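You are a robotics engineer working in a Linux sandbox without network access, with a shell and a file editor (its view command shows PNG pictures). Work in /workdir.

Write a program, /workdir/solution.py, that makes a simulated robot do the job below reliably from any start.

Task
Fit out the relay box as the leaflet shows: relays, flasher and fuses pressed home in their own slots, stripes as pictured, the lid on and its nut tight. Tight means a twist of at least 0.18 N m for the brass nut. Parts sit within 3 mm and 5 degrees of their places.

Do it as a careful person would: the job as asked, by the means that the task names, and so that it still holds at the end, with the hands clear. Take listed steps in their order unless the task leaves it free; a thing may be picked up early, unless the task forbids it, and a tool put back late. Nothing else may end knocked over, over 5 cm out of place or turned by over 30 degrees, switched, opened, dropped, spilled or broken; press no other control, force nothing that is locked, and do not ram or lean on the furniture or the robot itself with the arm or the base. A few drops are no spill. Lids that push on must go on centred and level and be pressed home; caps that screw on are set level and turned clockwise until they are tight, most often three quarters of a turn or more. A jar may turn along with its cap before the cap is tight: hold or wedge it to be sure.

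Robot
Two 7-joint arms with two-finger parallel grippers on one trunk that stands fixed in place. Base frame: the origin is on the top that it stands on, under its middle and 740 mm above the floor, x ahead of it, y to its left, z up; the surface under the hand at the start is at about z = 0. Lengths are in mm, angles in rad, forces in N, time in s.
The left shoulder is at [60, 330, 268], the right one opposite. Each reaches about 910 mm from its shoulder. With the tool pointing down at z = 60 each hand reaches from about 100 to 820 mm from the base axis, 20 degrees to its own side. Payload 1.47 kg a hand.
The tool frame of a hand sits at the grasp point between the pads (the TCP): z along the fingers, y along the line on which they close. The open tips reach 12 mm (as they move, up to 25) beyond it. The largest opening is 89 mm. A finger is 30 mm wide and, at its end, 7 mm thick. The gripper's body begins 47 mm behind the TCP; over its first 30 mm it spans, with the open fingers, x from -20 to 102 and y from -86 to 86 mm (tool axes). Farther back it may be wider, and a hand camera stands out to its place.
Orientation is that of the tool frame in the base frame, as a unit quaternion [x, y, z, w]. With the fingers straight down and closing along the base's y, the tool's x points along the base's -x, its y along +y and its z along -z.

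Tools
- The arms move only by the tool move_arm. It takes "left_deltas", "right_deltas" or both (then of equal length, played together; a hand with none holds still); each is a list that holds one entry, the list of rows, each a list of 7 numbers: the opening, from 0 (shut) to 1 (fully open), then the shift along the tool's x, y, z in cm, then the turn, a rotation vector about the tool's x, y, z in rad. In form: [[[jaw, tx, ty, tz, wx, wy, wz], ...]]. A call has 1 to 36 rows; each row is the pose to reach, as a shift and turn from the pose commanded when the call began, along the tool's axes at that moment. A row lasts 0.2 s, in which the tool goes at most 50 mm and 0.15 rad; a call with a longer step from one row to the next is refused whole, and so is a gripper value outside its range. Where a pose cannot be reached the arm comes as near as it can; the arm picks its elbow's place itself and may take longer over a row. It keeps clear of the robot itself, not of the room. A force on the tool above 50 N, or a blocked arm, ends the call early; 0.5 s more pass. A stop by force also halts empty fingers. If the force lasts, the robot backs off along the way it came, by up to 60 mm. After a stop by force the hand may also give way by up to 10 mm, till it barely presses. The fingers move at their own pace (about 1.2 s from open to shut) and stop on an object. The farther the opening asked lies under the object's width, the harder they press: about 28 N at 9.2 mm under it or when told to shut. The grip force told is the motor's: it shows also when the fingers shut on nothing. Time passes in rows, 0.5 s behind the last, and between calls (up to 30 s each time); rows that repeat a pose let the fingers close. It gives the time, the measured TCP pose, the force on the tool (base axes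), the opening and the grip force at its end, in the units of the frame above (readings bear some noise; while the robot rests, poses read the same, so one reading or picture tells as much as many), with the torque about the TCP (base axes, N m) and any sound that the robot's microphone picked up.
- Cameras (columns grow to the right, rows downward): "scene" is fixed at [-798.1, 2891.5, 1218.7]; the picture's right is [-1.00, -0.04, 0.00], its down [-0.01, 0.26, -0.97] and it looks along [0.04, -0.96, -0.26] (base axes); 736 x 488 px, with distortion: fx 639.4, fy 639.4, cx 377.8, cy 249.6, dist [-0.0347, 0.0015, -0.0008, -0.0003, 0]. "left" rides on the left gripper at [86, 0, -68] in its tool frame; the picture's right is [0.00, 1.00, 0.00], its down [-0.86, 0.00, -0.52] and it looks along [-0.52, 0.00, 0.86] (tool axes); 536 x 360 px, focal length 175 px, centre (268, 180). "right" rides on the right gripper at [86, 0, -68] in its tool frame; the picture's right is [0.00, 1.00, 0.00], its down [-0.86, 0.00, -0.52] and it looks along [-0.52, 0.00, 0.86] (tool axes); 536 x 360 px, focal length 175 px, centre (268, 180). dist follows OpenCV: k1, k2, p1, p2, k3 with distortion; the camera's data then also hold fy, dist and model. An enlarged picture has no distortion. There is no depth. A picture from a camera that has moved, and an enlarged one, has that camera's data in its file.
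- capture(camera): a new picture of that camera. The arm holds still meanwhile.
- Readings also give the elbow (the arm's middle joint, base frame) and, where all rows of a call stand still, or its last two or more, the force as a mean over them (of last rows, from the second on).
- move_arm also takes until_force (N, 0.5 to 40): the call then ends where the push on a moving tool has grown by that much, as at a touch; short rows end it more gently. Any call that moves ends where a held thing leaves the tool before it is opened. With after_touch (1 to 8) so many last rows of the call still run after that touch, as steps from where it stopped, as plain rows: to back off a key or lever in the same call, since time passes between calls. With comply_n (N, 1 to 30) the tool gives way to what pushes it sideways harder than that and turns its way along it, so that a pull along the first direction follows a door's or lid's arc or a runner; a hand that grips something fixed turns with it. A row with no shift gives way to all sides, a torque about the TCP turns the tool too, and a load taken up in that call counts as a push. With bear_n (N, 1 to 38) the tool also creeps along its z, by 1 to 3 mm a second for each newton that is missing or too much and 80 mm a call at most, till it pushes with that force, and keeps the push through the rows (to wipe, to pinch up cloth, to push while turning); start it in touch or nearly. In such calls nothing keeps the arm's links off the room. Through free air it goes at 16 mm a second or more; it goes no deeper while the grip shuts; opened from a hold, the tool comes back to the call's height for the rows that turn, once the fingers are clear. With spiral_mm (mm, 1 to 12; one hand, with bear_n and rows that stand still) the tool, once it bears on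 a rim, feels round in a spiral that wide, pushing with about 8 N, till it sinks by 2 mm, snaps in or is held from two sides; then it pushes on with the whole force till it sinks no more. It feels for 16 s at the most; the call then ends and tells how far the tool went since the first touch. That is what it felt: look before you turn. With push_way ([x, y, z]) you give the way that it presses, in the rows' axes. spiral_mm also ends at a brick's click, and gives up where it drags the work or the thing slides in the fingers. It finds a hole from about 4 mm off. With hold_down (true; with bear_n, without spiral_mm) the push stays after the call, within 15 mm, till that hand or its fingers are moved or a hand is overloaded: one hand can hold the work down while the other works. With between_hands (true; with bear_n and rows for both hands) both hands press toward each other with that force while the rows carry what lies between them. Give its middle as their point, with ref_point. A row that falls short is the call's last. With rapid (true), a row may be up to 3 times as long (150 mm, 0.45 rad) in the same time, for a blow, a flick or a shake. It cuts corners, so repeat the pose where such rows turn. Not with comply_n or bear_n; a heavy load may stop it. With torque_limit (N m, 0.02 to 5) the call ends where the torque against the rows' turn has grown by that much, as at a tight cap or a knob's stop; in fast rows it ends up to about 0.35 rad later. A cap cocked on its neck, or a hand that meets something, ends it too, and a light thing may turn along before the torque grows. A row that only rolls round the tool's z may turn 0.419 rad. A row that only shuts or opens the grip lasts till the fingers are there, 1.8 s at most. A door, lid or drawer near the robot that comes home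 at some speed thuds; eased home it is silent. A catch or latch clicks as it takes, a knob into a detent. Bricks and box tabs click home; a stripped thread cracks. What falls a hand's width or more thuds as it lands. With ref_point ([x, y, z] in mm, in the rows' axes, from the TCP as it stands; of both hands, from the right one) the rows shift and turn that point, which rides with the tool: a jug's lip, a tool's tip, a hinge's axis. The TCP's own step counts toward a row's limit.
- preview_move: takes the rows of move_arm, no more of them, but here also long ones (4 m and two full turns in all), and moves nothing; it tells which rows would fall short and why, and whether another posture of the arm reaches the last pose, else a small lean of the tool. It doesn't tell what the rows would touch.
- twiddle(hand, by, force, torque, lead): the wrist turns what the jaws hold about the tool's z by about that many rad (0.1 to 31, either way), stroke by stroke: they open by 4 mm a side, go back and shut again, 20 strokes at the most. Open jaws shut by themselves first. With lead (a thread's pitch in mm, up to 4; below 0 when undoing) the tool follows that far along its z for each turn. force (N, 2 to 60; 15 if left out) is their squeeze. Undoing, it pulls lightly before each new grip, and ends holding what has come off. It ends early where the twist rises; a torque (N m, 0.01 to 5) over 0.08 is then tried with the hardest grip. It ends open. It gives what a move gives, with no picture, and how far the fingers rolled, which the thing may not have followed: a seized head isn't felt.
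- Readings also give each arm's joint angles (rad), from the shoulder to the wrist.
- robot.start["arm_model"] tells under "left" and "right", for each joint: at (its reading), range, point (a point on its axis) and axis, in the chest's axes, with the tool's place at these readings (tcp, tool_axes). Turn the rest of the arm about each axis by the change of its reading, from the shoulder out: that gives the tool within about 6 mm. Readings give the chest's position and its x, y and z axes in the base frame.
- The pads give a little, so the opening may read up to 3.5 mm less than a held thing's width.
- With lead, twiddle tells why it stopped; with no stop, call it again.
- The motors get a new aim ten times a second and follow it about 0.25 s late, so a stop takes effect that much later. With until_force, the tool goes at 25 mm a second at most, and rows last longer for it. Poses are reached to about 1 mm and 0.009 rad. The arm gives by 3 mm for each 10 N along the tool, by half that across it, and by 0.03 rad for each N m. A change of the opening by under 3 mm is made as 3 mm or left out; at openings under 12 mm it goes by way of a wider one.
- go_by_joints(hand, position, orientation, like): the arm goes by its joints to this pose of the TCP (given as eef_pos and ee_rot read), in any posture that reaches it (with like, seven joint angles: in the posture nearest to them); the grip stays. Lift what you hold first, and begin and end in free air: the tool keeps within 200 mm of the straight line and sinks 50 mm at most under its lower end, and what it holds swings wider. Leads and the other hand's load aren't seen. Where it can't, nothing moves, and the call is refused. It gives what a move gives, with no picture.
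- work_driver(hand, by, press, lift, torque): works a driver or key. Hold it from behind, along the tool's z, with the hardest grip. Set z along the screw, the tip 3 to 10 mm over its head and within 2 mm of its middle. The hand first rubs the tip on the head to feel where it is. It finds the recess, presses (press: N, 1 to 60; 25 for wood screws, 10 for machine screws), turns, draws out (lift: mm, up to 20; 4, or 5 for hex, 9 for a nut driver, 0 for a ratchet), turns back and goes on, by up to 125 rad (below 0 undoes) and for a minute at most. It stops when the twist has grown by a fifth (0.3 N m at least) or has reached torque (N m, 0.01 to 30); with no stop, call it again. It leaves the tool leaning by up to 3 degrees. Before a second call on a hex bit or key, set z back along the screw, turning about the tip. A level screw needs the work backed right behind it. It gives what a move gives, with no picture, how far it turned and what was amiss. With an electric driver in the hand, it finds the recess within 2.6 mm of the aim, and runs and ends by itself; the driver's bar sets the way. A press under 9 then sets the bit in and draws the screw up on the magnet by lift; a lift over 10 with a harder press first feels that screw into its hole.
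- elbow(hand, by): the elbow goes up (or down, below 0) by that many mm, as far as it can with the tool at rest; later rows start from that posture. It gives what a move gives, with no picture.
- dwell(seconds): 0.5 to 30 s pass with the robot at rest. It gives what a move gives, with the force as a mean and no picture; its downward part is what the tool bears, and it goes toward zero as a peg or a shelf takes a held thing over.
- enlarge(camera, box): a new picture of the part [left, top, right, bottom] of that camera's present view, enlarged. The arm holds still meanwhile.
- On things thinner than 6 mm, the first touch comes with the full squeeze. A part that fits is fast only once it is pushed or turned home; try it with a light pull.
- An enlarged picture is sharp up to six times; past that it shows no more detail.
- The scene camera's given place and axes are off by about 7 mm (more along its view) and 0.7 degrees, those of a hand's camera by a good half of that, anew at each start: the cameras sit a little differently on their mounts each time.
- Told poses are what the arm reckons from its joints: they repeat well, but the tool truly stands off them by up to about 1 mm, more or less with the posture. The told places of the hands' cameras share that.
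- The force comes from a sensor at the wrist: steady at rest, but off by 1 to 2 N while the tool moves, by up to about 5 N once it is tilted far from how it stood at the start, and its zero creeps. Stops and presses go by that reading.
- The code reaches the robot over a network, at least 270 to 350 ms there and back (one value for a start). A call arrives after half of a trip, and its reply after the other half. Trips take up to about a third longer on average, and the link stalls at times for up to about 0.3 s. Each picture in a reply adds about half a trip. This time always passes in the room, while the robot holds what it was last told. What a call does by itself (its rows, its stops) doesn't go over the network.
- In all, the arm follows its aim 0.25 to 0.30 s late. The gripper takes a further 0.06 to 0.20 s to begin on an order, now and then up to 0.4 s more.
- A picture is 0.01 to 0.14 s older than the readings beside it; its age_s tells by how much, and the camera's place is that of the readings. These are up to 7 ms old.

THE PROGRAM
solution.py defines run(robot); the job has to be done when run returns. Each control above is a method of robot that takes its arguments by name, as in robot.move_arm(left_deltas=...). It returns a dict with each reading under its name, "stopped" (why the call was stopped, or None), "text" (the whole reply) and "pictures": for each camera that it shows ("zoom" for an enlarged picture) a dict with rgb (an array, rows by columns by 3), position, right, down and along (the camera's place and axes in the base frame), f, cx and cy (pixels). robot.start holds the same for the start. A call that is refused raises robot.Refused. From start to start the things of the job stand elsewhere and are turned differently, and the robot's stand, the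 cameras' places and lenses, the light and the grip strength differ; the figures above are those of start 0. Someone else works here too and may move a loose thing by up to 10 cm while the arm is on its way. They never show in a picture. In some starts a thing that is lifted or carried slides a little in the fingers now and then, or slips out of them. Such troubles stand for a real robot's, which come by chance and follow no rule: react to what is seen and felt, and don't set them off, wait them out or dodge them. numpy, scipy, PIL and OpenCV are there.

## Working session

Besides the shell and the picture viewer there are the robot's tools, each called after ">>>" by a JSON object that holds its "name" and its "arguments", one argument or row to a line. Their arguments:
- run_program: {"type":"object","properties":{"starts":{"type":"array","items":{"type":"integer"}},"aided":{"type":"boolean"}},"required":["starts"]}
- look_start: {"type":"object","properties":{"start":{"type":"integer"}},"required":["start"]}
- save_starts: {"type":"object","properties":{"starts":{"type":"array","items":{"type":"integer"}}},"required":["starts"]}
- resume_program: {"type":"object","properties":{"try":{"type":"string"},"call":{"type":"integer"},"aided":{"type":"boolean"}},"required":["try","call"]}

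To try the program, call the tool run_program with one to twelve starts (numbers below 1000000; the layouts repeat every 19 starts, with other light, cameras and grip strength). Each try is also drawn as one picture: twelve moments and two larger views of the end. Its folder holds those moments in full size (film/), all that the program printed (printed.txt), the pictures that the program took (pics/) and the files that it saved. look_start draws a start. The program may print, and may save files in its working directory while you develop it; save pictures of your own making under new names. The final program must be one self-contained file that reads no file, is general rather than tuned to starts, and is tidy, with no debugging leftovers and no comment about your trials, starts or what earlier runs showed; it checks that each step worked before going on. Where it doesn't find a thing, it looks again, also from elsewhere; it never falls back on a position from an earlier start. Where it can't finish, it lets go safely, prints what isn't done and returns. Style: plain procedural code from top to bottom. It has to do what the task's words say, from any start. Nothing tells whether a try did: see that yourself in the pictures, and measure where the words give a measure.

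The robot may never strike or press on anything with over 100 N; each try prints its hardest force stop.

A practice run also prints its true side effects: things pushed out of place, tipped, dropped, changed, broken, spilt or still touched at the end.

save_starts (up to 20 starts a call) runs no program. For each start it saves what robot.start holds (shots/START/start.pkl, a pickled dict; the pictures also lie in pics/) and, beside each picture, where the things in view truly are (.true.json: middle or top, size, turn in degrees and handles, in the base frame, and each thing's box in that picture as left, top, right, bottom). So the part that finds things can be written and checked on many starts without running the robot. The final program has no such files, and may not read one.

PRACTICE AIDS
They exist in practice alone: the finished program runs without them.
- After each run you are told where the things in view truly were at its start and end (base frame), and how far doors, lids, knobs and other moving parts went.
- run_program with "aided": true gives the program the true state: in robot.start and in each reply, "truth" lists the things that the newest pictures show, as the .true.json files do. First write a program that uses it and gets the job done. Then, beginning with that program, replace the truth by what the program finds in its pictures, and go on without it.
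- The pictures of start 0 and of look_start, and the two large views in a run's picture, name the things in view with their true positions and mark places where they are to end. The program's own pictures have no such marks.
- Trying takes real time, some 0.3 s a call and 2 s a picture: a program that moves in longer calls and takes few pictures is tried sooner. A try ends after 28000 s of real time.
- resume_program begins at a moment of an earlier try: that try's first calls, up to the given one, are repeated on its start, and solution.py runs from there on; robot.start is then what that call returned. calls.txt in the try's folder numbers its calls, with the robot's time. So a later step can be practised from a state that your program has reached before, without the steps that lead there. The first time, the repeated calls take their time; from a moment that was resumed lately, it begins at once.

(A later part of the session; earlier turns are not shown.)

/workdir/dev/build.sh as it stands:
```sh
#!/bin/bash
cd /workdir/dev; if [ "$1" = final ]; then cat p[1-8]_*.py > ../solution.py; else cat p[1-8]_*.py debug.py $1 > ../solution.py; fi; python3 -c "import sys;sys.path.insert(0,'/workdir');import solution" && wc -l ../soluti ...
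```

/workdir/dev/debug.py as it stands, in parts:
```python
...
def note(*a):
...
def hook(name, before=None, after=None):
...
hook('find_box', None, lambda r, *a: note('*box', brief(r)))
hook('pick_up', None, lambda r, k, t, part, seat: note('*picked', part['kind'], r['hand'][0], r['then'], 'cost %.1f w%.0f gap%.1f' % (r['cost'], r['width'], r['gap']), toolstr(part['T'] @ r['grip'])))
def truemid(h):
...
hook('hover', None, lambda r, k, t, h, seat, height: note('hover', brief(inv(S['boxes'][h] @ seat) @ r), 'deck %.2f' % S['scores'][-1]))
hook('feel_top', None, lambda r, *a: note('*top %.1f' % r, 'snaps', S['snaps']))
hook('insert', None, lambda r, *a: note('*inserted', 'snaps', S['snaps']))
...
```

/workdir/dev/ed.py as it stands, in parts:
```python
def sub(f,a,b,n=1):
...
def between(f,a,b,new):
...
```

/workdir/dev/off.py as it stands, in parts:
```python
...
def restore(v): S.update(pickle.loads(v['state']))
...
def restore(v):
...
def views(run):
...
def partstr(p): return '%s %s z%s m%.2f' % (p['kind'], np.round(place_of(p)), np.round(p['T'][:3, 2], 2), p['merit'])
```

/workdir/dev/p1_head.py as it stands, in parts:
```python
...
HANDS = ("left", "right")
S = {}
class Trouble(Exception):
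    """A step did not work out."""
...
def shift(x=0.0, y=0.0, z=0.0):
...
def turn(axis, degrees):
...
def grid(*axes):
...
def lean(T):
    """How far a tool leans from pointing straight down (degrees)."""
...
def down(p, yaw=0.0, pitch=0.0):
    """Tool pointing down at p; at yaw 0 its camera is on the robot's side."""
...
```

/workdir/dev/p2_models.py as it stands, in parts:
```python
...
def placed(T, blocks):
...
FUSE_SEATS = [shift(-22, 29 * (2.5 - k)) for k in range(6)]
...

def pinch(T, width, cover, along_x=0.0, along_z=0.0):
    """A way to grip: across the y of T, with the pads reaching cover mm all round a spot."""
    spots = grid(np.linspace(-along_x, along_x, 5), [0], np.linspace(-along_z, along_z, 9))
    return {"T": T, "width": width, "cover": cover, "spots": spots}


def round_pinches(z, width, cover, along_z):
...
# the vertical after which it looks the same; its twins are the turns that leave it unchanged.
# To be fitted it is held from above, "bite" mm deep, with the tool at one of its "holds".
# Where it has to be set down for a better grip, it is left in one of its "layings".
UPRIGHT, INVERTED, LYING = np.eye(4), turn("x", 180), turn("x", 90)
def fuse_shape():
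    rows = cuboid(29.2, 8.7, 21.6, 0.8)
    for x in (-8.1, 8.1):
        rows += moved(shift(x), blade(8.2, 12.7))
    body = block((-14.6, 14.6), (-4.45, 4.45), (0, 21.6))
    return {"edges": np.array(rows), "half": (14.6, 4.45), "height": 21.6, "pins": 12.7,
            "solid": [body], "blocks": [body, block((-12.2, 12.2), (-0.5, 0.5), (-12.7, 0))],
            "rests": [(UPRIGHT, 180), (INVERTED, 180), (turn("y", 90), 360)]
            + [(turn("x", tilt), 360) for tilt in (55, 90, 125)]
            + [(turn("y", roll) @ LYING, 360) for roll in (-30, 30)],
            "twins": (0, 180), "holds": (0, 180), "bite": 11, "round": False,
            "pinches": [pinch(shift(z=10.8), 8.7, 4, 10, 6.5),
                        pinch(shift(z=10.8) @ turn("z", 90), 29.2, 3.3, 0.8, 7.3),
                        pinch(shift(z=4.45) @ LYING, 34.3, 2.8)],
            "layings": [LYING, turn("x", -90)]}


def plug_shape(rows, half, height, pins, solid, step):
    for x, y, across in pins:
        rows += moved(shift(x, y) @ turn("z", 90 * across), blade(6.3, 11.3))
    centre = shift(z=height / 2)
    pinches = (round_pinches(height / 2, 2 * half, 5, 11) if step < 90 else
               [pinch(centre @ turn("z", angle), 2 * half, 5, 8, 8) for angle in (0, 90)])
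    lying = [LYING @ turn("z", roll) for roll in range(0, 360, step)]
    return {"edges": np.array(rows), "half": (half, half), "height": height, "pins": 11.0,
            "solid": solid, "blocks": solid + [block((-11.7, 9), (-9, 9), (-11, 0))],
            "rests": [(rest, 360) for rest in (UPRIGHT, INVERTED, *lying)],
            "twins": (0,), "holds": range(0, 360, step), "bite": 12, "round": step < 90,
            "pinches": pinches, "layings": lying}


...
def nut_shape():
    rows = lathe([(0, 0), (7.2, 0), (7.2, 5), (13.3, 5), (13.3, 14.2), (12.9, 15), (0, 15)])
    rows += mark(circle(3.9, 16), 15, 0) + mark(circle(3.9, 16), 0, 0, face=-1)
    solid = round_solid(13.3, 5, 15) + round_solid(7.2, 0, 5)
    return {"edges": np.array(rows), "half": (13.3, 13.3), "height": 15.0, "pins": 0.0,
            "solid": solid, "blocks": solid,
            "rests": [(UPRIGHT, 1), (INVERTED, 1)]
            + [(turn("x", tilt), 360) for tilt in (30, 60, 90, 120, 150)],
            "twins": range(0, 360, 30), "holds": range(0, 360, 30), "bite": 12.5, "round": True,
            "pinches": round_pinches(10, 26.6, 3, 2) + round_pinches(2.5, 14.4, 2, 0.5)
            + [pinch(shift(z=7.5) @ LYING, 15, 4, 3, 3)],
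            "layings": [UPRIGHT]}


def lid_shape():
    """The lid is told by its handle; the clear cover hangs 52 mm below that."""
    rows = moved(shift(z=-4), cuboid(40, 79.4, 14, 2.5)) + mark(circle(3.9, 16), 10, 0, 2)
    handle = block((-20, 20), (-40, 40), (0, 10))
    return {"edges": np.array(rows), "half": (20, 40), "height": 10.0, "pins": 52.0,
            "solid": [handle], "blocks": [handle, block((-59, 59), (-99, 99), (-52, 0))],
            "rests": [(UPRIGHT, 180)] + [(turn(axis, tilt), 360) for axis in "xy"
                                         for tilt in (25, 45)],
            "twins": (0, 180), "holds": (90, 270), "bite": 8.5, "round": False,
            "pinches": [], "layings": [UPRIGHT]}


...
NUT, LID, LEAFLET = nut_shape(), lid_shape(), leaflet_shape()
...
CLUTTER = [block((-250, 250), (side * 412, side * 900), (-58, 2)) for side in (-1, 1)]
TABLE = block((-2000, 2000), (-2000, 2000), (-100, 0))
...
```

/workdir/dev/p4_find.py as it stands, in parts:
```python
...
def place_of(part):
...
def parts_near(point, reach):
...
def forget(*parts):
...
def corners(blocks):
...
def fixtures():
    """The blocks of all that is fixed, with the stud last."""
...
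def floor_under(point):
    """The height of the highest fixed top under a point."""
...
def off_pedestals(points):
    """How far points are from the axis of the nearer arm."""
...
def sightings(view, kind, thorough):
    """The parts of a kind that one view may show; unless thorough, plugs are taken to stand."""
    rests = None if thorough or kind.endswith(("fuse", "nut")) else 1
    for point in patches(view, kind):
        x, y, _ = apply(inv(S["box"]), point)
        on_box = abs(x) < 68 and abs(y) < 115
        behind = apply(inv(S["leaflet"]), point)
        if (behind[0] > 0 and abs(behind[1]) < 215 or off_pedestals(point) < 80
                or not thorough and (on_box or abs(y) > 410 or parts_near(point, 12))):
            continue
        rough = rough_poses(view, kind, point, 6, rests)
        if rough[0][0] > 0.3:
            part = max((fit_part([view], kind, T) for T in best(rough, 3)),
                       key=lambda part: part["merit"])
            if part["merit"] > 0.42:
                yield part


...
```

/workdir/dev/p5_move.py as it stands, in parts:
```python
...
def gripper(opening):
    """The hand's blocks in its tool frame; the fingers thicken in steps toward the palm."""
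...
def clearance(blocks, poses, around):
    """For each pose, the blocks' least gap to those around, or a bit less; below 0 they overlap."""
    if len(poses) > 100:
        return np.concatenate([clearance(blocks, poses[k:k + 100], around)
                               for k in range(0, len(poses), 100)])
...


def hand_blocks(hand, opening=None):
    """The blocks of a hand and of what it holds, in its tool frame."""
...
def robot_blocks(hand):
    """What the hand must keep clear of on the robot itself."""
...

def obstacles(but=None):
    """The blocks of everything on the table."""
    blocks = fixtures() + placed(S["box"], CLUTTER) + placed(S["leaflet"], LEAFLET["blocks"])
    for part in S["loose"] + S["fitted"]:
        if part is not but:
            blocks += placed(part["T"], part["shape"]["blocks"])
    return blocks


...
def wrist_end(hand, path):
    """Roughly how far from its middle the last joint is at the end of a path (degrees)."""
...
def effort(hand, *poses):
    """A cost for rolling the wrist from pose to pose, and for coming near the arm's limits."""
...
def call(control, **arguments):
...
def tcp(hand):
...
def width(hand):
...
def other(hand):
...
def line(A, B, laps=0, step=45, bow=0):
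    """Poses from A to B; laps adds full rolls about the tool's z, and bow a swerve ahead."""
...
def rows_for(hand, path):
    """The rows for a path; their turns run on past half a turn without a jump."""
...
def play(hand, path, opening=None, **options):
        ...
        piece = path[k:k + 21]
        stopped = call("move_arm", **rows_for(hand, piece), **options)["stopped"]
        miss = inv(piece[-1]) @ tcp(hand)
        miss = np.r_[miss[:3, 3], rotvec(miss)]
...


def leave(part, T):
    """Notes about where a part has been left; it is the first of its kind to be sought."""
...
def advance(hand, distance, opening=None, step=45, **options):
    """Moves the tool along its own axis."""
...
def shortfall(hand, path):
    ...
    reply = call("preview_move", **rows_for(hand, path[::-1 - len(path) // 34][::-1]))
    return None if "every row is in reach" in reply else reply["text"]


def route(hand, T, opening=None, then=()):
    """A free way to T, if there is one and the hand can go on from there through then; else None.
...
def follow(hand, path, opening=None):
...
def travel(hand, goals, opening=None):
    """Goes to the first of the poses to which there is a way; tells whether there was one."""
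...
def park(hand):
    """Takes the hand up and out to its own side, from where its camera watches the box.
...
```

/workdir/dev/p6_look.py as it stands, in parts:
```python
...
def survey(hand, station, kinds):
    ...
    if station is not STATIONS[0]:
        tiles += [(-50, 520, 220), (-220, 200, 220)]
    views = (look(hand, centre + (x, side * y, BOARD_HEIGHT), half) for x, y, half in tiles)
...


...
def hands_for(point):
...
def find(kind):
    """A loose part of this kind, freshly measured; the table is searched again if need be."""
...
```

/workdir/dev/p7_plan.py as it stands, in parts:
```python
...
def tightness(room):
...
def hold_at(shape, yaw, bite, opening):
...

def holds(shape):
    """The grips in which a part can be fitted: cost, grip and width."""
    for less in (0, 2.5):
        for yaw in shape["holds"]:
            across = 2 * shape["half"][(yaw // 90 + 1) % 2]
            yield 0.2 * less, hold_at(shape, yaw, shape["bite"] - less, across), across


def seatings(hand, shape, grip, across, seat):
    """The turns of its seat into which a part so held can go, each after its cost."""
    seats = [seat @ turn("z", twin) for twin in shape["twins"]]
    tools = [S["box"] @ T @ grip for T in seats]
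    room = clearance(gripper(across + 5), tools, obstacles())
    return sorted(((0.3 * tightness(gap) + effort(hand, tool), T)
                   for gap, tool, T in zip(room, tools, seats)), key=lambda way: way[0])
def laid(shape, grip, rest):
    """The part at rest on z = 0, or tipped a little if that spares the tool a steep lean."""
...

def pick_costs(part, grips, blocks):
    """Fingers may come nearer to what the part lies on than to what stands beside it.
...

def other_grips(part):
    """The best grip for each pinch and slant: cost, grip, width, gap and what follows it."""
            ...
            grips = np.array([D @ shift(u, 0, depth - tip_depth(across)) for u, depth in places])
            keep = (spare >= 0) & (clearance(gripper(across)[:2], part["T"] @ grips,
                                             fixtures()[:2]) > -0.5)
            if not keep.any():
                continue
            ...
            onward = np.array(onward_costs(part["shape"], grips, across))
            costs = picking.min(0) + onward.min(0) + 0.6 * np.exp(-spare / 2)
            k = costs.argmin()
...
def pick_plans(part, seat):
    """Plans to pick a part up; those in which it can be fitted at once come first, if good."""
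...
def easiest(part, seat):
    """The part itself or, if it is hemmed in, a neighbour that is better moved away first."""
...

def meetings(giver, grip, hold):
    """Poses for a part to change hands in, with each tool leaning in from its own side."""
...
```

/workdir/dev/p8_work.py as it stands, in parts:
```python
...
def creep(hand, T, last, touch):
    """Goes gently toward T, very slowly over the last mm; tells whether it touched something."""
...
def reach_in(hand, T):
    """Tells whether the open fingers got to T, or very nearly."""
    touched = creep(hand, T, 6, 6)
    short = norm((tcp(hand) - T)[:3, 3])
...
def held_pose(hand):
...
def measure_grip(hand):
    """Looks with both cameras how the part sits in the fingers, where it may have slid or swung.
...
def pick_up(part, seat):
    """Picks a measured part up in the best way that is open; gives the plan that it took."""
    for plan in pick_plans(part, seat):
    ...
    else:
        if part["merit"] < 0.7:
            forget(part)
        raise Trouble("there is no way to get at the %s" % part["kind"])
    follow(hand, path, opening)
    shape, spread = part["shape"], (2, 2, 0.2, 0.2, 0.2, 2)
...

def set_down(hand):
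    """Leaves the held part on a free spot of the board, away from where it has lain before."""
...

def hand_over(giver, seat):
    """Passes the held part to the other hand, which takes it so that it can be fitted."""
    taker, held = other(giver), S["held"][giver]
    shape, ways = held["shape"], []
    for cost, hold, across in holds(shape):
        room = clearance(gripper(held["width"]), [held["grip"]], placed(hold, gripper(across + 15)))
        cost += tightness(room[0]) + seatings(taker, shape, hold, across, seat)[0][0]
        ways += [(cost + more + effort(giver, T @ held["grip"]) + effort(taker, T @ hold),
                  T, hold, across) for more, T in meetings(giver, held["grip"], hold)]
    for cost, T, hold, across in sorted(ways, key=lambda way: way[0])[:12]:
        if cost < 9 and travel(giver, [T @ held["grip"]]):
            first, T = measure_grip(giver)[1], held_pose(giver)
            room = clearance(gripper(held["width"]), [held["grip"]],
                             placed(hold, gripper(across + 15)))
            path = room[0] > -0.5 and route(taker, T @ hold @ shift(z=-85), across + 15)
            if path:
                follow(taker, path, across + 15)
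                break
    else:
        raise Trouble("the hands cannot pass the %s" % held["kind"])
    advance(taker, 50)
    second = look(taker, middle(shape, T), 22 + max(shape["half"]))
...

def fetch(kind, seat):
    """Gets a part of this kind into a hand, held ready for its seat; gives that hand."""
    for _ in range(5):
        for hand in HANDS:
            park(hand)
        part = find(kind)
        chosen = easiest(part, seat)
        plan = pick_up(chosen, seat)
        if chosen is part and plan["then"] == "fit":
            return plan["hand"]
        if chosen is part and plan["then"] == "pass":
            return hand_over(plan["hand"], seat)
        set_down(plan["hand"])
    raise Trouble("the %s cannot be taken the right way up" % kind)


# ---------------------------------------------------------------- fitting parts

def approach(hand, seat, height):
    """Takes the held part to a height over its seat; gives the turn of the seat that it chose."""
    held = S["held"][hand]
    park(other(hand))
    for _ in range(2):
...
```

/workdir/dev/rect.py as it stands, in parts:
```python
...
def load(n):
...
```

```bash
cd /workdir && python3 dev/t13.py 020_start30 137 'red fuse' | cut -c1-130; awk '/STEP red fuse/{f=1} f' runs/020_start30/notes.txt | grep 'preview l' | head -26 | sed -e 's/  */ /g' -e 's/left hand would fall short//' -e 's/(1 is at the shoulder)//' -e 's/another posture.*/AP/' | cut -c1-170 | awk 'NR%2==1'
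```

```text
red fuse [198. 318.  16.] z[-0.29 -0.96 -0.  ] m0.86
6.3 r pass 29.2 4.5 [202.5 333.2  36.2] l0 c-107 [(6, 10, 2.6), (4, 10, 2.6), (0, 10, 7.2)]
7.2 r pass 29.2 4.5 [202.5 333.2  36.2] l0 c73 [(7, 10, 2.6), (5, 10, 2.6), (1, 10, 7.2)]
7.5 r lay 29.2 4.5 [199.7 324.2  41.1] l30 c-107 [(0, 10, 6.7), (1, 2, 8.1), (3, 2, 13.1)]
7.6 r lay 29.2 4.5 [198.9 321.6  40.6] l15 c-107 [(1, 2, 4.1), (3, 2, 9.1), (0, 10, 13.4)]
8.4 r lay 29.2 4.5 [199.7 324.2  41.1] l30 c73 [(1, 10, 6.7), (0, 2, 8.1), (2, 2, 13.1)]
8.5 r lay 29.2 4.5 [198.9 321.6  40.6] l15 c73 [(0, 2, 4.1), (2, 2, 9.1), (1, 10, 13.4)]
10.1 l lay 29.2 4.5 [199.7 324.2  41.1] l30 c-107 [(0, 10, 6.7), (1, 2, 8.1), (3, 2, 13.1)]
10.1 l lay 29.2 4.5 [199.7 324.2  41.1] l30 c73 [(1, 10, 6.7), (0, 2, 8.1), (2, 2, 13.1)]
10.6 l pass 29.2 4.5 [202.5 333.2  36.2] l0 c-107 [(6, 10, 2.6), (4, 10, 2.6), (0, 10, 7.2)]
10.6 l pass 29.2 4.5 [202.5 333.2  36.2] l0 c73 [(7, 10, 2.6), (5, 10, 2.6), (1, 10, 7.2)]
11.2 l lay 29.2 2.5 [196.8 314.8  39.5] l45 c-107 [(1, 2, -0.2), (3, 2, 4.8), (0, 2, 7.5)]
12.1 l lay 29.2 4.5 [198.9 321.6  40.6] l15 c-107 [(1, 2, 4.1), (3, 2, 9.1), (0, 10, 13.4)]
12.2 l lay 29.2 4.5 [198.9 321.6  40.6] l15 c73 [(0, 2, 4.1), (2, 2, 9.1), (1, 10, 13.4)]
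12.3 r lay 29.2 2.5 [196.8 314.8  39.5] l45 c-107 [(1, 2, -0.2), (3, 2, 4.8), (0, 2, 7.5)]
12.9 l lay 29.2 4.5 [200.7 327.5  38.4] l15 c-107 [(6, 10, 0.4), (1, 2, 1.8), (4, 10, 2.9)]
13.0 l lay 29.2 4.5 [200.7 327.5  38.4] l15 c73 [(7, 10, 0.4), (0, 2, 1.8), (5, 10, 2.9)]
15.2 r lay 29.2 4.5 [200.7 327.5  38.4] l15 c-107 [(6, 10, 0.4), (1, 2, 1.8), (4, 10, 2.9)]
16.1 r lay 29.2 4.5 [200.7 327.5  38.4] l15 c73 [(7, 10, 0.4), (0, 2, 1.8), (5, 10, 2.9)]
327.9 l lay 29.2 2.5 [196.8 314.8  39.5] l45 c73 [(11, 2, -15.6), (0, 2, -0.2), (2, 2, 4.8)]
329.8 r lay 29.2 2.5 [196.8 314.8  39.5] l45 c73 [(11, 2, -15.6), (0, 2, -0.2), (2, 2, 4.8)]
[1206 #722] preview l 26 [199.5 323.8 145. ] l0 c73 : row 20, 21, 22, 23, 24 (row 20: joint 2, 4 at its end ; short by 8.0 mm and 0.0 rad; AP
[1206 #724] preview l 28 [199.5 323.8 145. ] l0 c73 : row 22, 23, 24, 25, 26 (row 22: joint 2, 4 at its end ; short by 7.0 mm and 0.0 rad; AP
[1206 #726] preview l 28 [199.5 323.8 145. ] l0 c73 : row 22, 23, 24, 25, 26 (row 22: joint 2, 4 at its end ; short by 7.0 mm and 0.0 rad; AP
[1206 #728] preview l 17 [199.5 323.8 145. ] l0 c-107 : row 11, 12, 13, 14, 15 (row 11: joint 2, 4 at its end ; short by 8.0 mm and 0.0 rad; AP
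[1206 #730] preview l 24 [199.5 323.8 145. ] l0 c-107 : row 18, 19, 20, 21, 22 (row 18: joint 2, 4 at its end ; short by 8.0 mm and 0.0 rad; AP
[1206 #732] preview l 28 [202.9 335.1 145. ] l15 c73 : row 24 (row 24: the arm would meet the robot's body; short by 13.0 mm and 0.0 rad; AP
[1206 #734] preview l 30 [202.9 335.1 145. ] l15 c73 : row 26 (row 26: the arm would meet the robot's body; short by 13.0 mm and 0.0 rad; AP
[1206 #736] preview l 30 [202.9 335.1 145. ] l15 c73 : row 26 (row 26: the arm would meet the robot's body; short by 13.0 mm and 0.0 rad; AP
[1206 #738] preview l 20 [202.9 335.1 145. ] l15 c73 : row 14, 15, 16, 17, 18, 19, 20 (row 14: the arm would meet the robot's body; short by 4.0 mm and 0.07 rad; AP
[1206 #740] preview l 20 [202.9 335.1 145. ] l15 c73 : row 14, 15, 16, 17, 18, 19, 20 (row 14: the arm would meet the robot's body; short by 4.0 mm and 0.035 rad; AP
[1206 #742] preview l 16 [202.9 335.1 145. ] l15 c-107 : row 12 (row 12: the arm would meet the robot's body; short by 9.0 mm and 0.0 rad; AP
[1206 #744] preview l 18 [202.9 335.1 145. ] l15 c-107 : row 14 (row 14: the arm would meet the robot's body; short by 9.0 mm and 0.0 rad; AP
[1206 #746] preview l 25 [202.9 335.1 145. ] l15 c-107 : row 21 (row 21: the arm would meet the robot's body; short by 9.0 mm and 0.0 rad; AP
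```

```bash
cd /workdir && awk '/STEP red fuse/{f=1} f' runs/020_start30/notes.txt | grep 'preview' | sed -e 's/  */ /g' | python3 -c "
import sys,re,collections
C=collections.OrderedDict()
for l in sys.stdin:
    m=re.search(r'preview (\w) \d+ \[(.*?)\] (l\d+ c\S+) .*?\(row \d+: (.*?)[;(]',l)
    C.setdefault((m[1],m[3]),collections.Counter())[m[4][-22:]]+=1
for k,v in C.items(): print(k,dict(v))
"; python3 - <<'E'
import pickle
s=pickle.load(open('/workdir/shots/0/start.pkl','rb'))
a=s['arm_model']['left']
for k in a: print(k,a[k])
E
```

```text
('r', 'l0 c-107') {" meet the robot's body": 45}
('r', 'l0 c73') {" meet the robot's body": 45, 'uld meet the other arm': 45}
('l', 'l0 c73') {'joint 2, 4 at its end ': 45}
('l', 'l0 c-107') {'joint 2, 4 at its end ': 45}
('l', 'l15 c73') {" meet the robot's body": 70}
('l', 'l15 c-107') {" meet the robot's body": 45}
at [1.09135, -0.57962, -0.42464, 2.11167, -0.22619, 1.56731, -2.41222]
range [[-3.05433, 3.05433], [-2.02458, 2.05949], [-3.05433, 3.05433], [-0.05236, 3.15905], [-3.05433, 3.05433], [-1.65806, 3.10669], [-3.05433, 3.05433]]
point [[60.0, 330.0, 0.0], [60.0, 330.0, 0.0], [-14.0, 472.4, 245.2], [23.6, 446.8, 271.4], [290.6, 231.2, 345.8], [290.6, 231.2, 345.8], [347.1, 180.3, 248.9]]
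axis [[0.0, 0.0, -1.0], [0.8873, 0.4613, 0.0], [0.2526, -0.4859, -0.8367], [0.6495, 0.7261, -0.2256], [-0.7448, 0.6672, 0.0031], [0.6672, 0.7449, -0.0014], [0.0006, 0.0014, 1.0]]
slides [False, False, False, False, False, False, False]
tcp [347.0, 180.1, 99.1]
tool_axes [[-1.0, 0.001, 0.0006], [0.001, 1.0, -0.0014], [-0.0006, -0.0014, -1.0]]
```

```bash
cd /workdir && cat > dev/t21.py <<'E'
exec(open('/workdir/dev/off.py').read())
def toolstr(T): return '%s l%.0f c%.0f' % (np.round(T[:3, 3], 1), lean(T), np.degrees(np.arctan2(-T[1, 0], -T[0, 0])))
V=views('020_start30'); v=V[141]; restore(v); print(v['name'])
part=[p for p in S['loose'] if p['kind']=='red fuse'][-1]; print(partstr(part)); print([partstr(p) for p in S['loose']])
for p in list(pick_plans(part,FUSE_SEATS[5]))[:14]:
    T=part['T']@p['grip']; print('%.1f'%p['cost'],p['hand'][0],p['then'],p['width'],p['gap'],toolstr(T))
E
python3 dev/t21.py
```

```text
close_views
red fuse [198. 318.  16.] z[-0.29 -0.96 -0.  ] m0.86
['nut [129. -28.  20.] z[0. 0. 1.] m0.82', 'lid [ 310. -294.   61.] z[-0.07 -0.04  1.  ] m0.82', 'red fuse [198. 318.  16.] z[-0.29 -0.96 -0.  ] m0.86']
7.3 r lay 29.2 4.5 [199.5 323.8  37.6] l0 c-107
7.6 r lay 29.2 4.5 [199.6 324.4  41. ] l30 c-107
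7.6 r lay 29.2 4.5 [198.8 321.8  40.6] l15 c-107
8.1 r lay 29.2 4.5 [199.5 323.8  37.6] l0 c73
8.4 r lay 29.2 4.5 [199.6 324.4  41. ] l30 c73
8.4 r lay 29.2 4.5 [198.8 321.8  40.6] l15 c73
10.0 l lay 29.2 4.5 [199.6 324.4  41. ] l30 c73
10.3 l lay 29.2 4.5 [199.6 324.4  41. ] l30 c-107
11.1 l lay 29.2 4.5 [196.7 314.9  39.5] l45 c-107
11.6 l lay 29.2 4.5 [199.5 323.8  37.6] l0 c73
11.9 l lay 29.2 4.5 [199.5 323.8  37.6] l0 c-107
12.0 l lay 29.2 4.5 [198.8 321.8  40.6] l15 c73
12.0 r lay 29.2 4.5 [196.7 314.9  39.5] l45 c-107
12.3 l lay 29.2 4.5 [198.8 321.8  40.6] l15 c-107
```

```bash
cd /workdir && cat >> dev/t21.py <<'E'
def shortfall(hand,path): print('   preview',len(path)); return 'x'
for p in list(pick_plans(part,FUSE_SEATS[5]))[6:9]:
    tool=part['T']@p['grip']; hand=p['hand']; op=p['width']+2*p['gap']; print(toolstr(tool),tool[:3,2])
    T=tool@shift(z=-55); b=hand_blocks(hand,op)
    print(clearance(b,[T],obstacles()),clearance(b,[T,tool],robot_blocks(hand)),clearance(b,[S['aim'][hand]],robot_blocks(hand)),{l:wrist_end(hand,line(S['aim'][hand],T,l)) for l in (0,1,-1)})
    route(hand,T,op,then=[tool])
E
python3 dev/t21.py | tail -n +18
```

```text
[199.6 324.4  41. ] l30 c73 [ 0.15  0.48 -0.87]
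[30.06] [1.62 3.33] [83.67] {0: np.float64(66.39806743113182), 1: np.float64(426.3980674311318), -1: np.float64(293.6019325688681)}
[199.6 324.4  41. ] l30 c-107 [ 0.15  0.48 -0.87]
[30.06] [1.62 3.33] [83.67] {0: np.float64(113.60193256886815), 1: np.float64(246.39806743113178), -1: np.float64(473.6019325688681)}
[196.7 314.9  39.5] l45 c-107 [ 0.21  0.68 -0.71]
[17.97] [10.39  1.62] [83.67] {0: np.float64(122.5924437216908), 1: np.float64(237.4075562783093), -1: np.float64(482.5924437216909)}
```

```bash
cd /workdir && cat > dev/t21.py <<'E'
exec(open('/workdir/dev/off.py').read())
def toolstr(T): return '%s l%.0f c%.0f' % (np.round(T[:3, 3], 1), lean(T), np.degrees(np.arctan2(-T[1, 0], -T[0, 0])))
V=views('020_start30'); v=V[141]; restore(v); S['missed']=[]
part=[p for p in S['loose'] if p['kind']=='red fuse'][-1]
for c,g,a,gap,then in list(other_grips(part))[::2]:
    T=part['T']@g; ob=obstacles(but=part); G=gripper(a+2*gap)
    C=np.array([[clearance([b],[shift(z=2.3)@T],[o])[0] for o in ob] for b in G]); C[:,:2]=99
    k=np.argsort(C.ravel())[:3]
    print('%.1f'%c,a,gap,then,toolstr(T),T[:3,2],[(*map(int,np.unravel_index(i,C.shape)),round(float(C.ravel()[i]),1)) for i in k])
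print([(t['name'],t['centre'],t['size']) for t in v['truth'] if 'coil' in t['name'] or 'cyl' in t['name']])
print({t['name']:(t['centre'],t['size']) for v in V for t in v['truth'] if 'tape' in t['name']})
E
python3 dev/t21.py; python3 dev/sheet.py 020_start30 12,14 2 1.4
```

```text
4.0 29.2 4.5 lay [196.7 314.9  39.5] l45 c73 [ 0.21  0.68 -0.71] [(11, 2, -15.4), (0, 2, -0.1), (2, 2, 4.9)]
3.7 29.2 4.5 lay [199.6 324.4  41. ] l30 c73 [ 0.15  0.48 -0.87] [(1, 10, 6.6), (0, 2, 8.2), (2, 2, 13.2)]
3.4 29.2 4.5 lay [198.8 321.8  40.6] l15 c73 [ 0.08  0.25 -0.97] [(0, 2, 4.1), (2, 2, 9.1), (1, 10, 13.2)]
2.1 29.2 4.5 pass [202.4 333.4  36.1] l0 c73 [ 0.  0. -1.] [(5, 10, 2.5), (7, 10, 2.6), (1, 10, 7.1)]
4.9 29.2 4.5 lay [200.7 327.6  38.4] l15 c73 [-0.08 -0.25 -0.97] [(7, 10, 0.4), (0, 2, 1.9), (5, 10, 2.7)]
[('ignition coil box', [252.0, 425.0, 28.0], [110.0, 50.0, 55.0]), ('brake cylinder', [152.0, 420.0, 23.0], [92.0, 38.0, 46.0])]
{'red tape gun': ([265.0, -525.0, 29.0], [307.0, 125.0, 58.0])}
156
```

View /workdir/v/a.png

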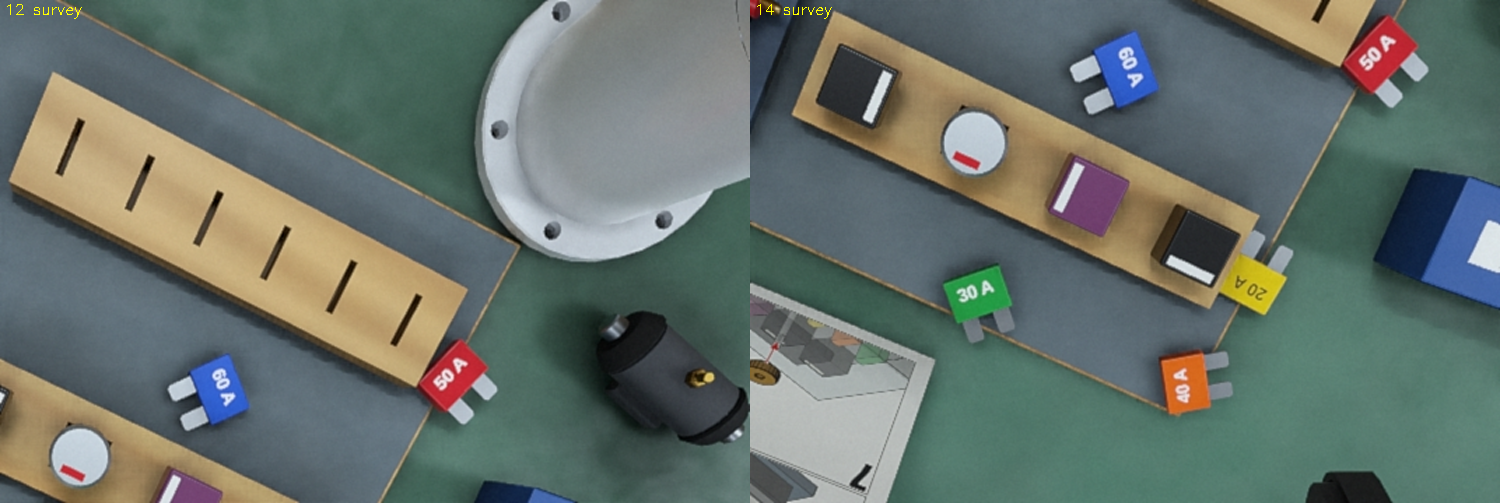

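```bash
cd /workdir
grep -B5 'refused a call' runs/020_start28/notes.txt | sed -e 's/  */ /g' | cut -c1-330; echo; grep -B3 -m1 'stops so far' runs/020_start22/notes.txt | sed -e 's/  */ /g' | cut -c1-260; echo; awk '/STEP blue/{f=1} /STEP yellow/{f=0} f' runs/020_start28/notes.txt | grep '\*' | sed -e 's/  */ /g' | cut -c1-150
```

```text
[1366 #763] grip err [ 1. -0.8 -2.5] mid [-0.28 0.36 6.02] rot [-0.08 4.25 0.56] score [0.72 0.57 0.34 0.35]
[1372 #765] mv11 l [214.5 96.7 224.6] l50 c180 F [-0.1, -0.1, -0.7] w 23.9 g 0.0 q 0.2 -1.2 0.2 3.1 1.1 1.3 -0.1 
[1373 #766] mv2 l [214. 83.9 213.7] l50 c180 F [-0.1, -0.3, -0.6] w 23.9 g 0.0 q 0.2 -1.2 0.3 3.1 1.2 1.2 -0.1 left hand out of reach, approached as far as the arm can: row 1 (row 1: the arm would meet the robot's body; short by 8.0 mm and 0.0 rad)
[1373 #767] pic 168 l hand_over
[1375 #768] mv21 l [214.1 83.9 213.8] l50 c180 F [-0.2, -0.1, -0.5] w 23.9 g 0.1 q 0.2 -1.2 0.3 3.1 1.2 1.2 -0.1 {'until_force': 6} left hand out of reach, approached as far as the arm can: row 1 (row 1: the arm would meet the robot's body; short by 3.0 mm and 0.0 rad)
[1375 #769] *TROUBLE in hand_over the robot refused a call (row 1 steps farther than a row can; nothing moved)

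[1063 #616] go_by_joints l [319.9 519.7 339.4] l0 c-150 F [0.0, -0.2, 0.4] w 15.2 g 0.1 q -0.4 -0.5 -0.2 2.2 -0.1 1.5 0.0 {'hand': 'left', 'position': [320.0, 520.0, 340.0], 'like': [-0.35, -0.55, -0.15, 2.2, -0.1, 1.5, 0.0], 'orientation': [0.9659258262890682
[1067 #618] mv15 l [248. 156.1 93.8] l0 c111 F [0.0, -0.5, 0.7] w 37.2 g 0.0 q 0.5 -0.6 0.3 3.0 0.2 0.7 -0.6 
[1067 #619] pic 126 l pick_up
[1072 #620] mv20 l [248.7 155.8 42.5] l0 c111 F [-0.3, -0.7, 1.0] w 37.2 g 0.2 q 0.5 -0.3 0.3 3.0 0.2 0.5 -0.6 {'until_force': 6} stops so far: 1, the hardest at 50 N stopped in row 18 (left hand): the force on the tool passed its limit at 50 N (the readings a

[851 #498] *STEP blue fuse [-22. -14.5 0. ]
[864 #505] *examine blue fuse [189. 292. 41.] -> blue fuse [188. 293. 41.] z[-0. 0. 1.] m0.96 6.7s
[887 #512] *picked blue fuse l lay cost 3.9 w29 gap4.5 [188.2 274.9 59.8] l30 c90
[919 #527] *examine blue fuse [158. -51. 20.] -> blue fuse [156. -48. 14.] z[-0. 1. -0.07] m0.84 1.0s
[934 #534] *TROUBLE in pick_up the fingers missed the blue fuse
[946 #542] *examine blue fuse [156. -48. 15.] -> None 1.5s
[957 #552] *survey left ((-40, 290, 300), 90, 15) 1.5s 
[970 #562] *survey right ((-40, 290, 300), 90, 15) 1.2s 
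[983 #569] *examine blue fuse [245. 454. 10.] -> blue fuse [219. 477. 26.] z[0.17 0.04 0.98] m0.57 16.3s
[1004 #574] *examine blue fuse [219. 477. 26.] -> blue fuse [239. 480. 3.] z[-0.79 -0.07 0.61] m0.56 18.3s
[1004 #574] *TROUBLE in pick_up there is no way to get at the blue fuse
[1031 #582] *examine blue fuse [239. 480. 3.] -> None 19.8s
[1055 #587] *examine blue fuse [270. 545. 15.] -> blue fuse [257. 534. 44.] z[-0.02 0.05 1. ] m0.55 12.3s
[1072 #589] *TROUBLE in pick_up there is no way to get at the blue fuse
[1076 #594] *examine blue fuse [223. 517. 1.] -> None 16.3s
[1100 #601] *examine blue fuse [ 186. -143. 20.] -> blue fuse [ 174. -145. 17.] z[-0.16 0.99 -0. ] m0.92 1.2s
[1116 #608] *picked blue fuse r pass cost 2.4 w29 gap4.5 [ 177.3 -162.5 37.6] l0 c-81
[1170 #647] *inserted snaps 8
[1181 #656] *top 1.3 snaps 8
```

```bash
cd /workdir && python3 - <<'E'
exec(open('dev/ed.py').read())
# models
sub('p2_models.py','''def pinch(T, width, cover, along_x=0.0, along_z=0.0):''','''def pinch(T, width, cover, along_x=0.0, along_z=0.0, cost=0.0):''')
sub('p2_models.py','''"cover": cover, "spots": spots}''','''"cover": cover, "spots": spots, "cost": cost}''')
sub('p2_models.py','''held from above, "bite" mm deep, with the tool at one of its "holds".''','''held from above, as deep as one of its "bites", at one of its "holds".''')
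sub('p2_models.py','"bite": 11,','"bites": (11, 8.5),')
sub('p2_models.py','"bite": 12,','"bites": (12, 9.5),')
sub('p2_models.py','''"holds": range(0, 360, 30), "bite": 12.5, "round": True,
            "pinches": round_pinches(10, 26.6, 3, 2) + round_pinches(2.5, 14.4, 2, 0.5)
            + [pinch(shift(z=7.5) @ LYING, 15, 4, 3, 3)],
            "layings": [UPRIGHT]}''','''"holds": range(0, 360, 30), "bites": (12.5, 10, 7.5),
            "pinches": round_pinches(10, 26.6, 3, 2) + round_pinches(2, 14.4, 1.5, 0.5)
            + [pinch(shift(z=7.5) @ LYING, 15, 4, 3, 3, cost=2)],
            "round": True, "layings": [UPRIGHT]}''')
sub('p2_models.py','"bite": 8.5,','"bites": (8.5, 6),')
sub('p2_models.py','''                        pinch(shift(z=4.45) @ LYING, 34.3, 2.8)],''','''                        pinch(shift(z=4.45) @ LYING, 34.3, 2.8),
                        pinch(shift(z=-6.5) @ turn("z", 90), 24.4, 2.8, 0, 1.5, cost=2)],''')
# finding
sub('p4_find.py','''        if (behind[0] > 0 and abs(behind[1]) < 215 or off_pedestals(point) < 80
                or not thorough and (on_box or abs(y) > 410 or parts_near(point, 12))):''','''        if (behind[0] > 0 and abs(behind[1]) < 215 or off_pedestals(point) < 80 or abs(y) > 410
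                or not thorough and (on_box or parts_near(point, 12))):''')
sub('p6_look.py','tiles += [(-50, 520, 220), (-220, 200, 220)]','tiles += [(170, 260, 170), (-230, 120, 170)]')
# moving
sub('p5_move.py','''        stopped = call("move_arm", **rows_for(hand, piece), **options)["stopped"]
''','''        reply = call("move_arm", **rows_for(hand, piece), **options)
        stopped = reply["stopped"] or "out of reach" in reply["text"]
''')
sub('p5_move.py','''def obstacles(but=None):
    """The blocks of everything on the table."""
    blocks = fixtures() + placed(S["box"], CLUTTER) + placed(S["leaflet"], LEAFLET["blocks"])
    for part in S["loose"] + S["fitted"]:
        if part is not but:
            blocks += placed(part["T"], part["shape"]["blocks"])
    return blocks
''','''def blocks_of(parts):
    return [each for part in parts for each in placed(part["T"], part["shape"]["blocks"])]


def firm_things():
    return (fixtures() + placed(S["box"], CLUTTER) + placed(S["leaflet"], LEAFLET["blocks"])
            + blocks_of(S["fitted"]))


def loose_things(but=None):
    return blocks_of(part for part in S["loose"] if part is not but)


def obstacles(but=None):
    """The blocks of everything on the table, beginning with the table and the board."""
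    return firm_things() + loose_things(but)
''')
sub('p5_move.py','''    if len(poses) > 100:
''','''    if not around:
        return np.full(len(poses), 99.0)
    if len(poses) > 100:
''')
# planning
between('p7_plan.py','def holds(shape):','def seatings','''def holds(shape):
    """The grips in which a part can be fitted: cost, grip and width."""
    for bite in shape["bites"]:
        for yaw in shape["holds"]:
            across = 2 * shape["half"][(yaw // 90 + 1) % 2]
            yield 0.2 * (shape["bites"][0] - bite), hold_at(shape, yaw, bite, across), across


def taking(hold, across):
    """The room that a hand needs to take a part from the other in this hold."""
    return placed(hold, gripper(across + 15) + gripper(across)[:4])


''')
between('p7_plan.py','def pick_costs(part','def other_grips','''def cramping(points):
    """A cost for the arm's refusal to take its tool close to the pedestals or the mast."""
    inside = np.maximum(112 - off_pedestals(points), 80 - norm(points[..., :2], axis=-1))
    return inside.clip(0) / 2


def pick_costs(part, grips, blocks):
    """Fingers may come nearer to what the part lies on than to what stands beside it.

    Grips that have failed before are tried again only late.
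    """
    tools = part["T"] @ grips
    points, raised = tools[:, :3, 3], shift(z=2.3) @ tools
    costs = (tightness(clearance(blocks, raised, firm_things()))
             + 0.6 * tightness(clearance(blocks, raised, loose_things(but=part)))
             + tightness(clearance(blocks, grips, part["shape"]["blocks"]))
             + (lean(tools[0]) / 40) ** 2 + cramping(points))
    for missed in S["missed"]:
        alike = (norm(points - missed[:3, 3], axis=1) < 10) & (
            np.abs(tools[:, :3, 1] @ missed[:3, 1]) > 0.9)
        costs += alike * np.where(tools[:, :3, 2] @ missed[:3, 2] > 0.98, 2.5, 0.5)
    return costs


def onward_costs(shape, grips, across):
    """The costs of passing a part so held to the other hand, and of setting it down.

    If it cannot be laid in a better way, it can still be taken to a better place.
    """
    fingers = gripper(across)[:-4]
    passing = np.min([1 + cost + tightness(clearance(fingers, grips, taking(hold, wide)))
                      for cost, hold, wide in holds(shape) if hold[1, 0] < 0.01], axis=0)
    laying = np.full(len(grips), 7.0)
    for rest in shape["layings"]:
        tools = laid(shape, grips[0], rest) @ grips
        if lean(tools[0]) < 53:
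            room = clearance(fingers, shift(z=2.3) @ tools, [TABLE])
            laying = np.minimum(laying, 2.5 + tightness(room) + (lean(tools[0]) / 80) ** 2)
    return passing, laying


''')
sub('p7_plan.py','''            keep = (spare >= 0) & (clearance(gripper(across)[:2], part["T"] @ grips,
                                             fixtures()[:2]) > -0.5)
''','''            pads = gripper(across + 3)[:2]
            keep = ((spare >= 0) & (clearance(pads, part["T"] @ grips, fixtures()[:2]) > -0.5)
                    & (clearance(pads, grips, part["shape"]["blocks"]) > 0.9))
''')
sub('p7_plan.py','''onward.min(0) + 0.6 * np.exp(-spare / 2)''','''onward.min(0) + 0.6 * np.exp(-spare / 2) + pinch["cost"]''')
sub('p7_plan.py','''def meetings(giver''','''def nudges(part):
    """Ways to push a part into the open with shut fingers: cost, first pose, and the shift."""
    centre, fingers = place_of(part), gripper(0)
    body, around = blocks_of([part]), obstacles(but=part)
    for way, distance in grid(range(0, 360, 15), (25, 50)):
        ahead = turn("z", way)[:3, 0]
        steps = np.array([shift(*ahead * step) for step in np.arange(0, distance + 5, 5)])
        if clearance(body, shift(z=1.5) @ steps[1:], around).min() < -1:
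            continue
        end = centre + ahead * distance
        gain = (min(20, clearance(body, steps[-1:], around[2:])[0]) / 8
                + (min(200, off_pedestals(end)) + min(130, norm(end[:2]))) / 15)
        for tilt, yaw in grid((-25, 0, 25), range(0, 360, 90)):
            tool = turn("z", way) @ turn("y", tilt) @ down((0, 0, 0), yaw)
            height = floor_under(centre) + 3.2 - corners(placed(tool, fingers))[:, 2].min()
            tools = [shift(*ahead * step) @ shift(*centre[:2], height) @ tool
                     for step in np.arange(-130, 0, 1.5)]
            first = tools[np.argmax(clearance(fingers, tools, body) < 3.5) - 1]
            room = clearance(fingers, shift(z=2.3) @ steps @ first, around).min()
            if room > 1:
                yield (tightness(room) + abs(tilt) / 50 + cramping(first[:3, 3]) - gain, first,
                       steps[-1])


def meetings(giver''')
# work
sub('p8_work.py','touched = creep(hand, T, 6, 6)','touched = creep(hand, T, 10, 6)')
sub('p8_work.py','''"""Picks a measured part up in the best way that is open; gives the plan that it took."""''','''"""Picks a measured part up in the best way that is open; gives that plan, if there is one."""''')
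sub('p8_work.py','''        if part["merit"] < 0.7:
            forget(part)
        raise Trouble("there is no way to get at the %s" % part["kind"])
''','''        return None
''')
sub('p8_work.py','''def set_down(hand):''','''def nudge(part):
    """Pushes a part to where it may be easier to pick up; tells whether there was a way to."""
    ways = [(cost + effort(hand, first, push @ first) + 1.2 * rank, hand, first, push)
            for cost, first, push in nudges(part)
            for rank, hand in enumerate(hands_for(place_of(part)))]
    for _, hand, first, push in sorted(ways, key=lambda way: way[0])[:40]:
        park(other(hand))
        path = route(hand, first @ shift(z=-55), 0,
                     then=[first, push @ first, push @ first @ shift(z=-55)])
        if path:
            follow(hand, path, 0)
            if reach_in(hand, first):
                creep(hand, push @ first, 1, 8)
                forget(part)
                leave(part, shift(*(tcp(hand) - first)[:2, 3]) @ part["T"])
            S["missed"].clear()
            advance(hand, -55, step=15)
            return True
    return False


def set_down(hand):''')
between('p8_work.py','def hand_over(giver','    else:\n        raise Trouble("the hands cannot','''def hand_over(giver, seat):
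    """Passes the held part to the other hand, which takes it so that it can be fitted."""
    taker, held = other(giver), S["held"][giver]
    shape, fingers, ways = held["shape"], gripper(held["width"]), []
    for cost, hold, across in holds(shape):
        cost += tightness(clearance(fingers, [held["grip"]], taking(hold, across))[0])
        cost += seatings(taker, shape, hold, across, seat)[0][0]
        ways += [(cost + more + effort(giver, T @ held["grip"]) + effort(taker, T @ hold),
                  T, hold, across) for more, T in meetings(giver, held["grip"], hold)]
    for cost, T, hold, across in sorted(ways, key=lambda way: way[0])[:12]:
        if cost < 9 and travel(giver, [T @ held["grip"]]):
            first, T = measure_grip(giver)[1], held_pose(giver)
            room = clearance(fingers, [held["grip"]], taking(hold, across))[0]
            path = room > -0.5 and route(taker, T @ hold @ shift(z=-85), across + 15)
            if path and not shortfall(taker, path + line(path[-1], T @ hold @ shift(z=-25))):
                follow(taker, path, across + 15)
                break
''')
between('p8_work.py','def fetch(kind','    raise Trouble("the %s cannot be taken','''def fetch(kind, seat):
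    """Gets a part of this kind into a hand, held ready for its seat; gives that hand."""
    for _ in range(7):
        for hand in HANDS:
            park(hand)
        part = find(kind)
        chosen = easiest(part, seat)
        misses = sum(norm(tool[:3, 3] - place_of(chosen)) < 45 for tool in S["missed"])
        if misses > 1 and nudge(chosen):
            continue
        plan = pick_up(chosen, seat)
        if not plan:
            if not nudge(chosen):
                forget(chosen)
                raise Trouble("there is no way to get at the %s" % chosen["kind"])
        elif chosen is part and plan["then"] == "fit":
            return plan["hand"]
        elif chosen is part and plan["then"] == "pass":
            return hand_over(plan["hand"], seat)
        else:
            set_down(plan["hand"])
''')
sub('debug.py',"lambda r, k, t, part, seat: note('*picked'","lambda r, k, t, part, seat: note('*no way', part['kind'], '%.0fs' % t) if not r else note('*picked'")
sub('debug.py',"hook('feel_top'","hook('nudge', None, lambda r, k, t, part: note('*nudge', partstr(part), r, partstr(S['loose'][-1]), '%.0fs' % t))\nhook('feel_top'")
E
dev/build.sh; grep -n '"bite"' dev/p*.py; time python3 dev/t13.py 020_start22 120 'yellow fuse' | head -6; grep -n 'pic .* pick_up' runs/020_start28/notes.txt | sed -n 14,19p
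```

```text
1920 ../solution.py
yellow fuse [254. 162.  16.] z[ 0.93  0.36 -0.  ] m0.95
8.2 l lay 34.3 4.5 [248.  159.9  37.9] l0 c111 [(0, 2, 0.0), (2, 4, 0.3), (0, 4, 0.4)]
8.7 l lay 34.3 4.5 [248.  159.9  37.9] l0 c-69 [(1, 2, 0.0), (3, 4, 0.3), (1, 4, 0.4)]
9.5 r lay 34.3 4.5 [248.  159.9  37.9] l0 c-69 [(1, 2, 0.0), (3, 4, 0.3), (1, 4, 0.4)]
9.7 r lay 34.3 4.5 [248.  159.9  37.9] l0 c111 [(0, 2, 0.0), (2, 4, 0.3), (0, 4, 0.4)]
9.7 l lay 34.3 1.5 [248.1 159.7  38.7] l15 c111 [(0, 4, 1.0), (0, 2, 1.3), (2, 4, 1.7)]
916:[1211 #666] pic 148 l pick_up
996:[1307 #732] pic 161 l pick_up
1016:[1350 #753] pic 164 r pick_up
1050:[1406 #788] pic 171 r pick_up
1132:[1513 #851] pic 184 r pick_up
1211:[1614 #918] pic 193 l pick_up
real	0m2.380s
user	0m2.105s
sys	0m0.424s
```

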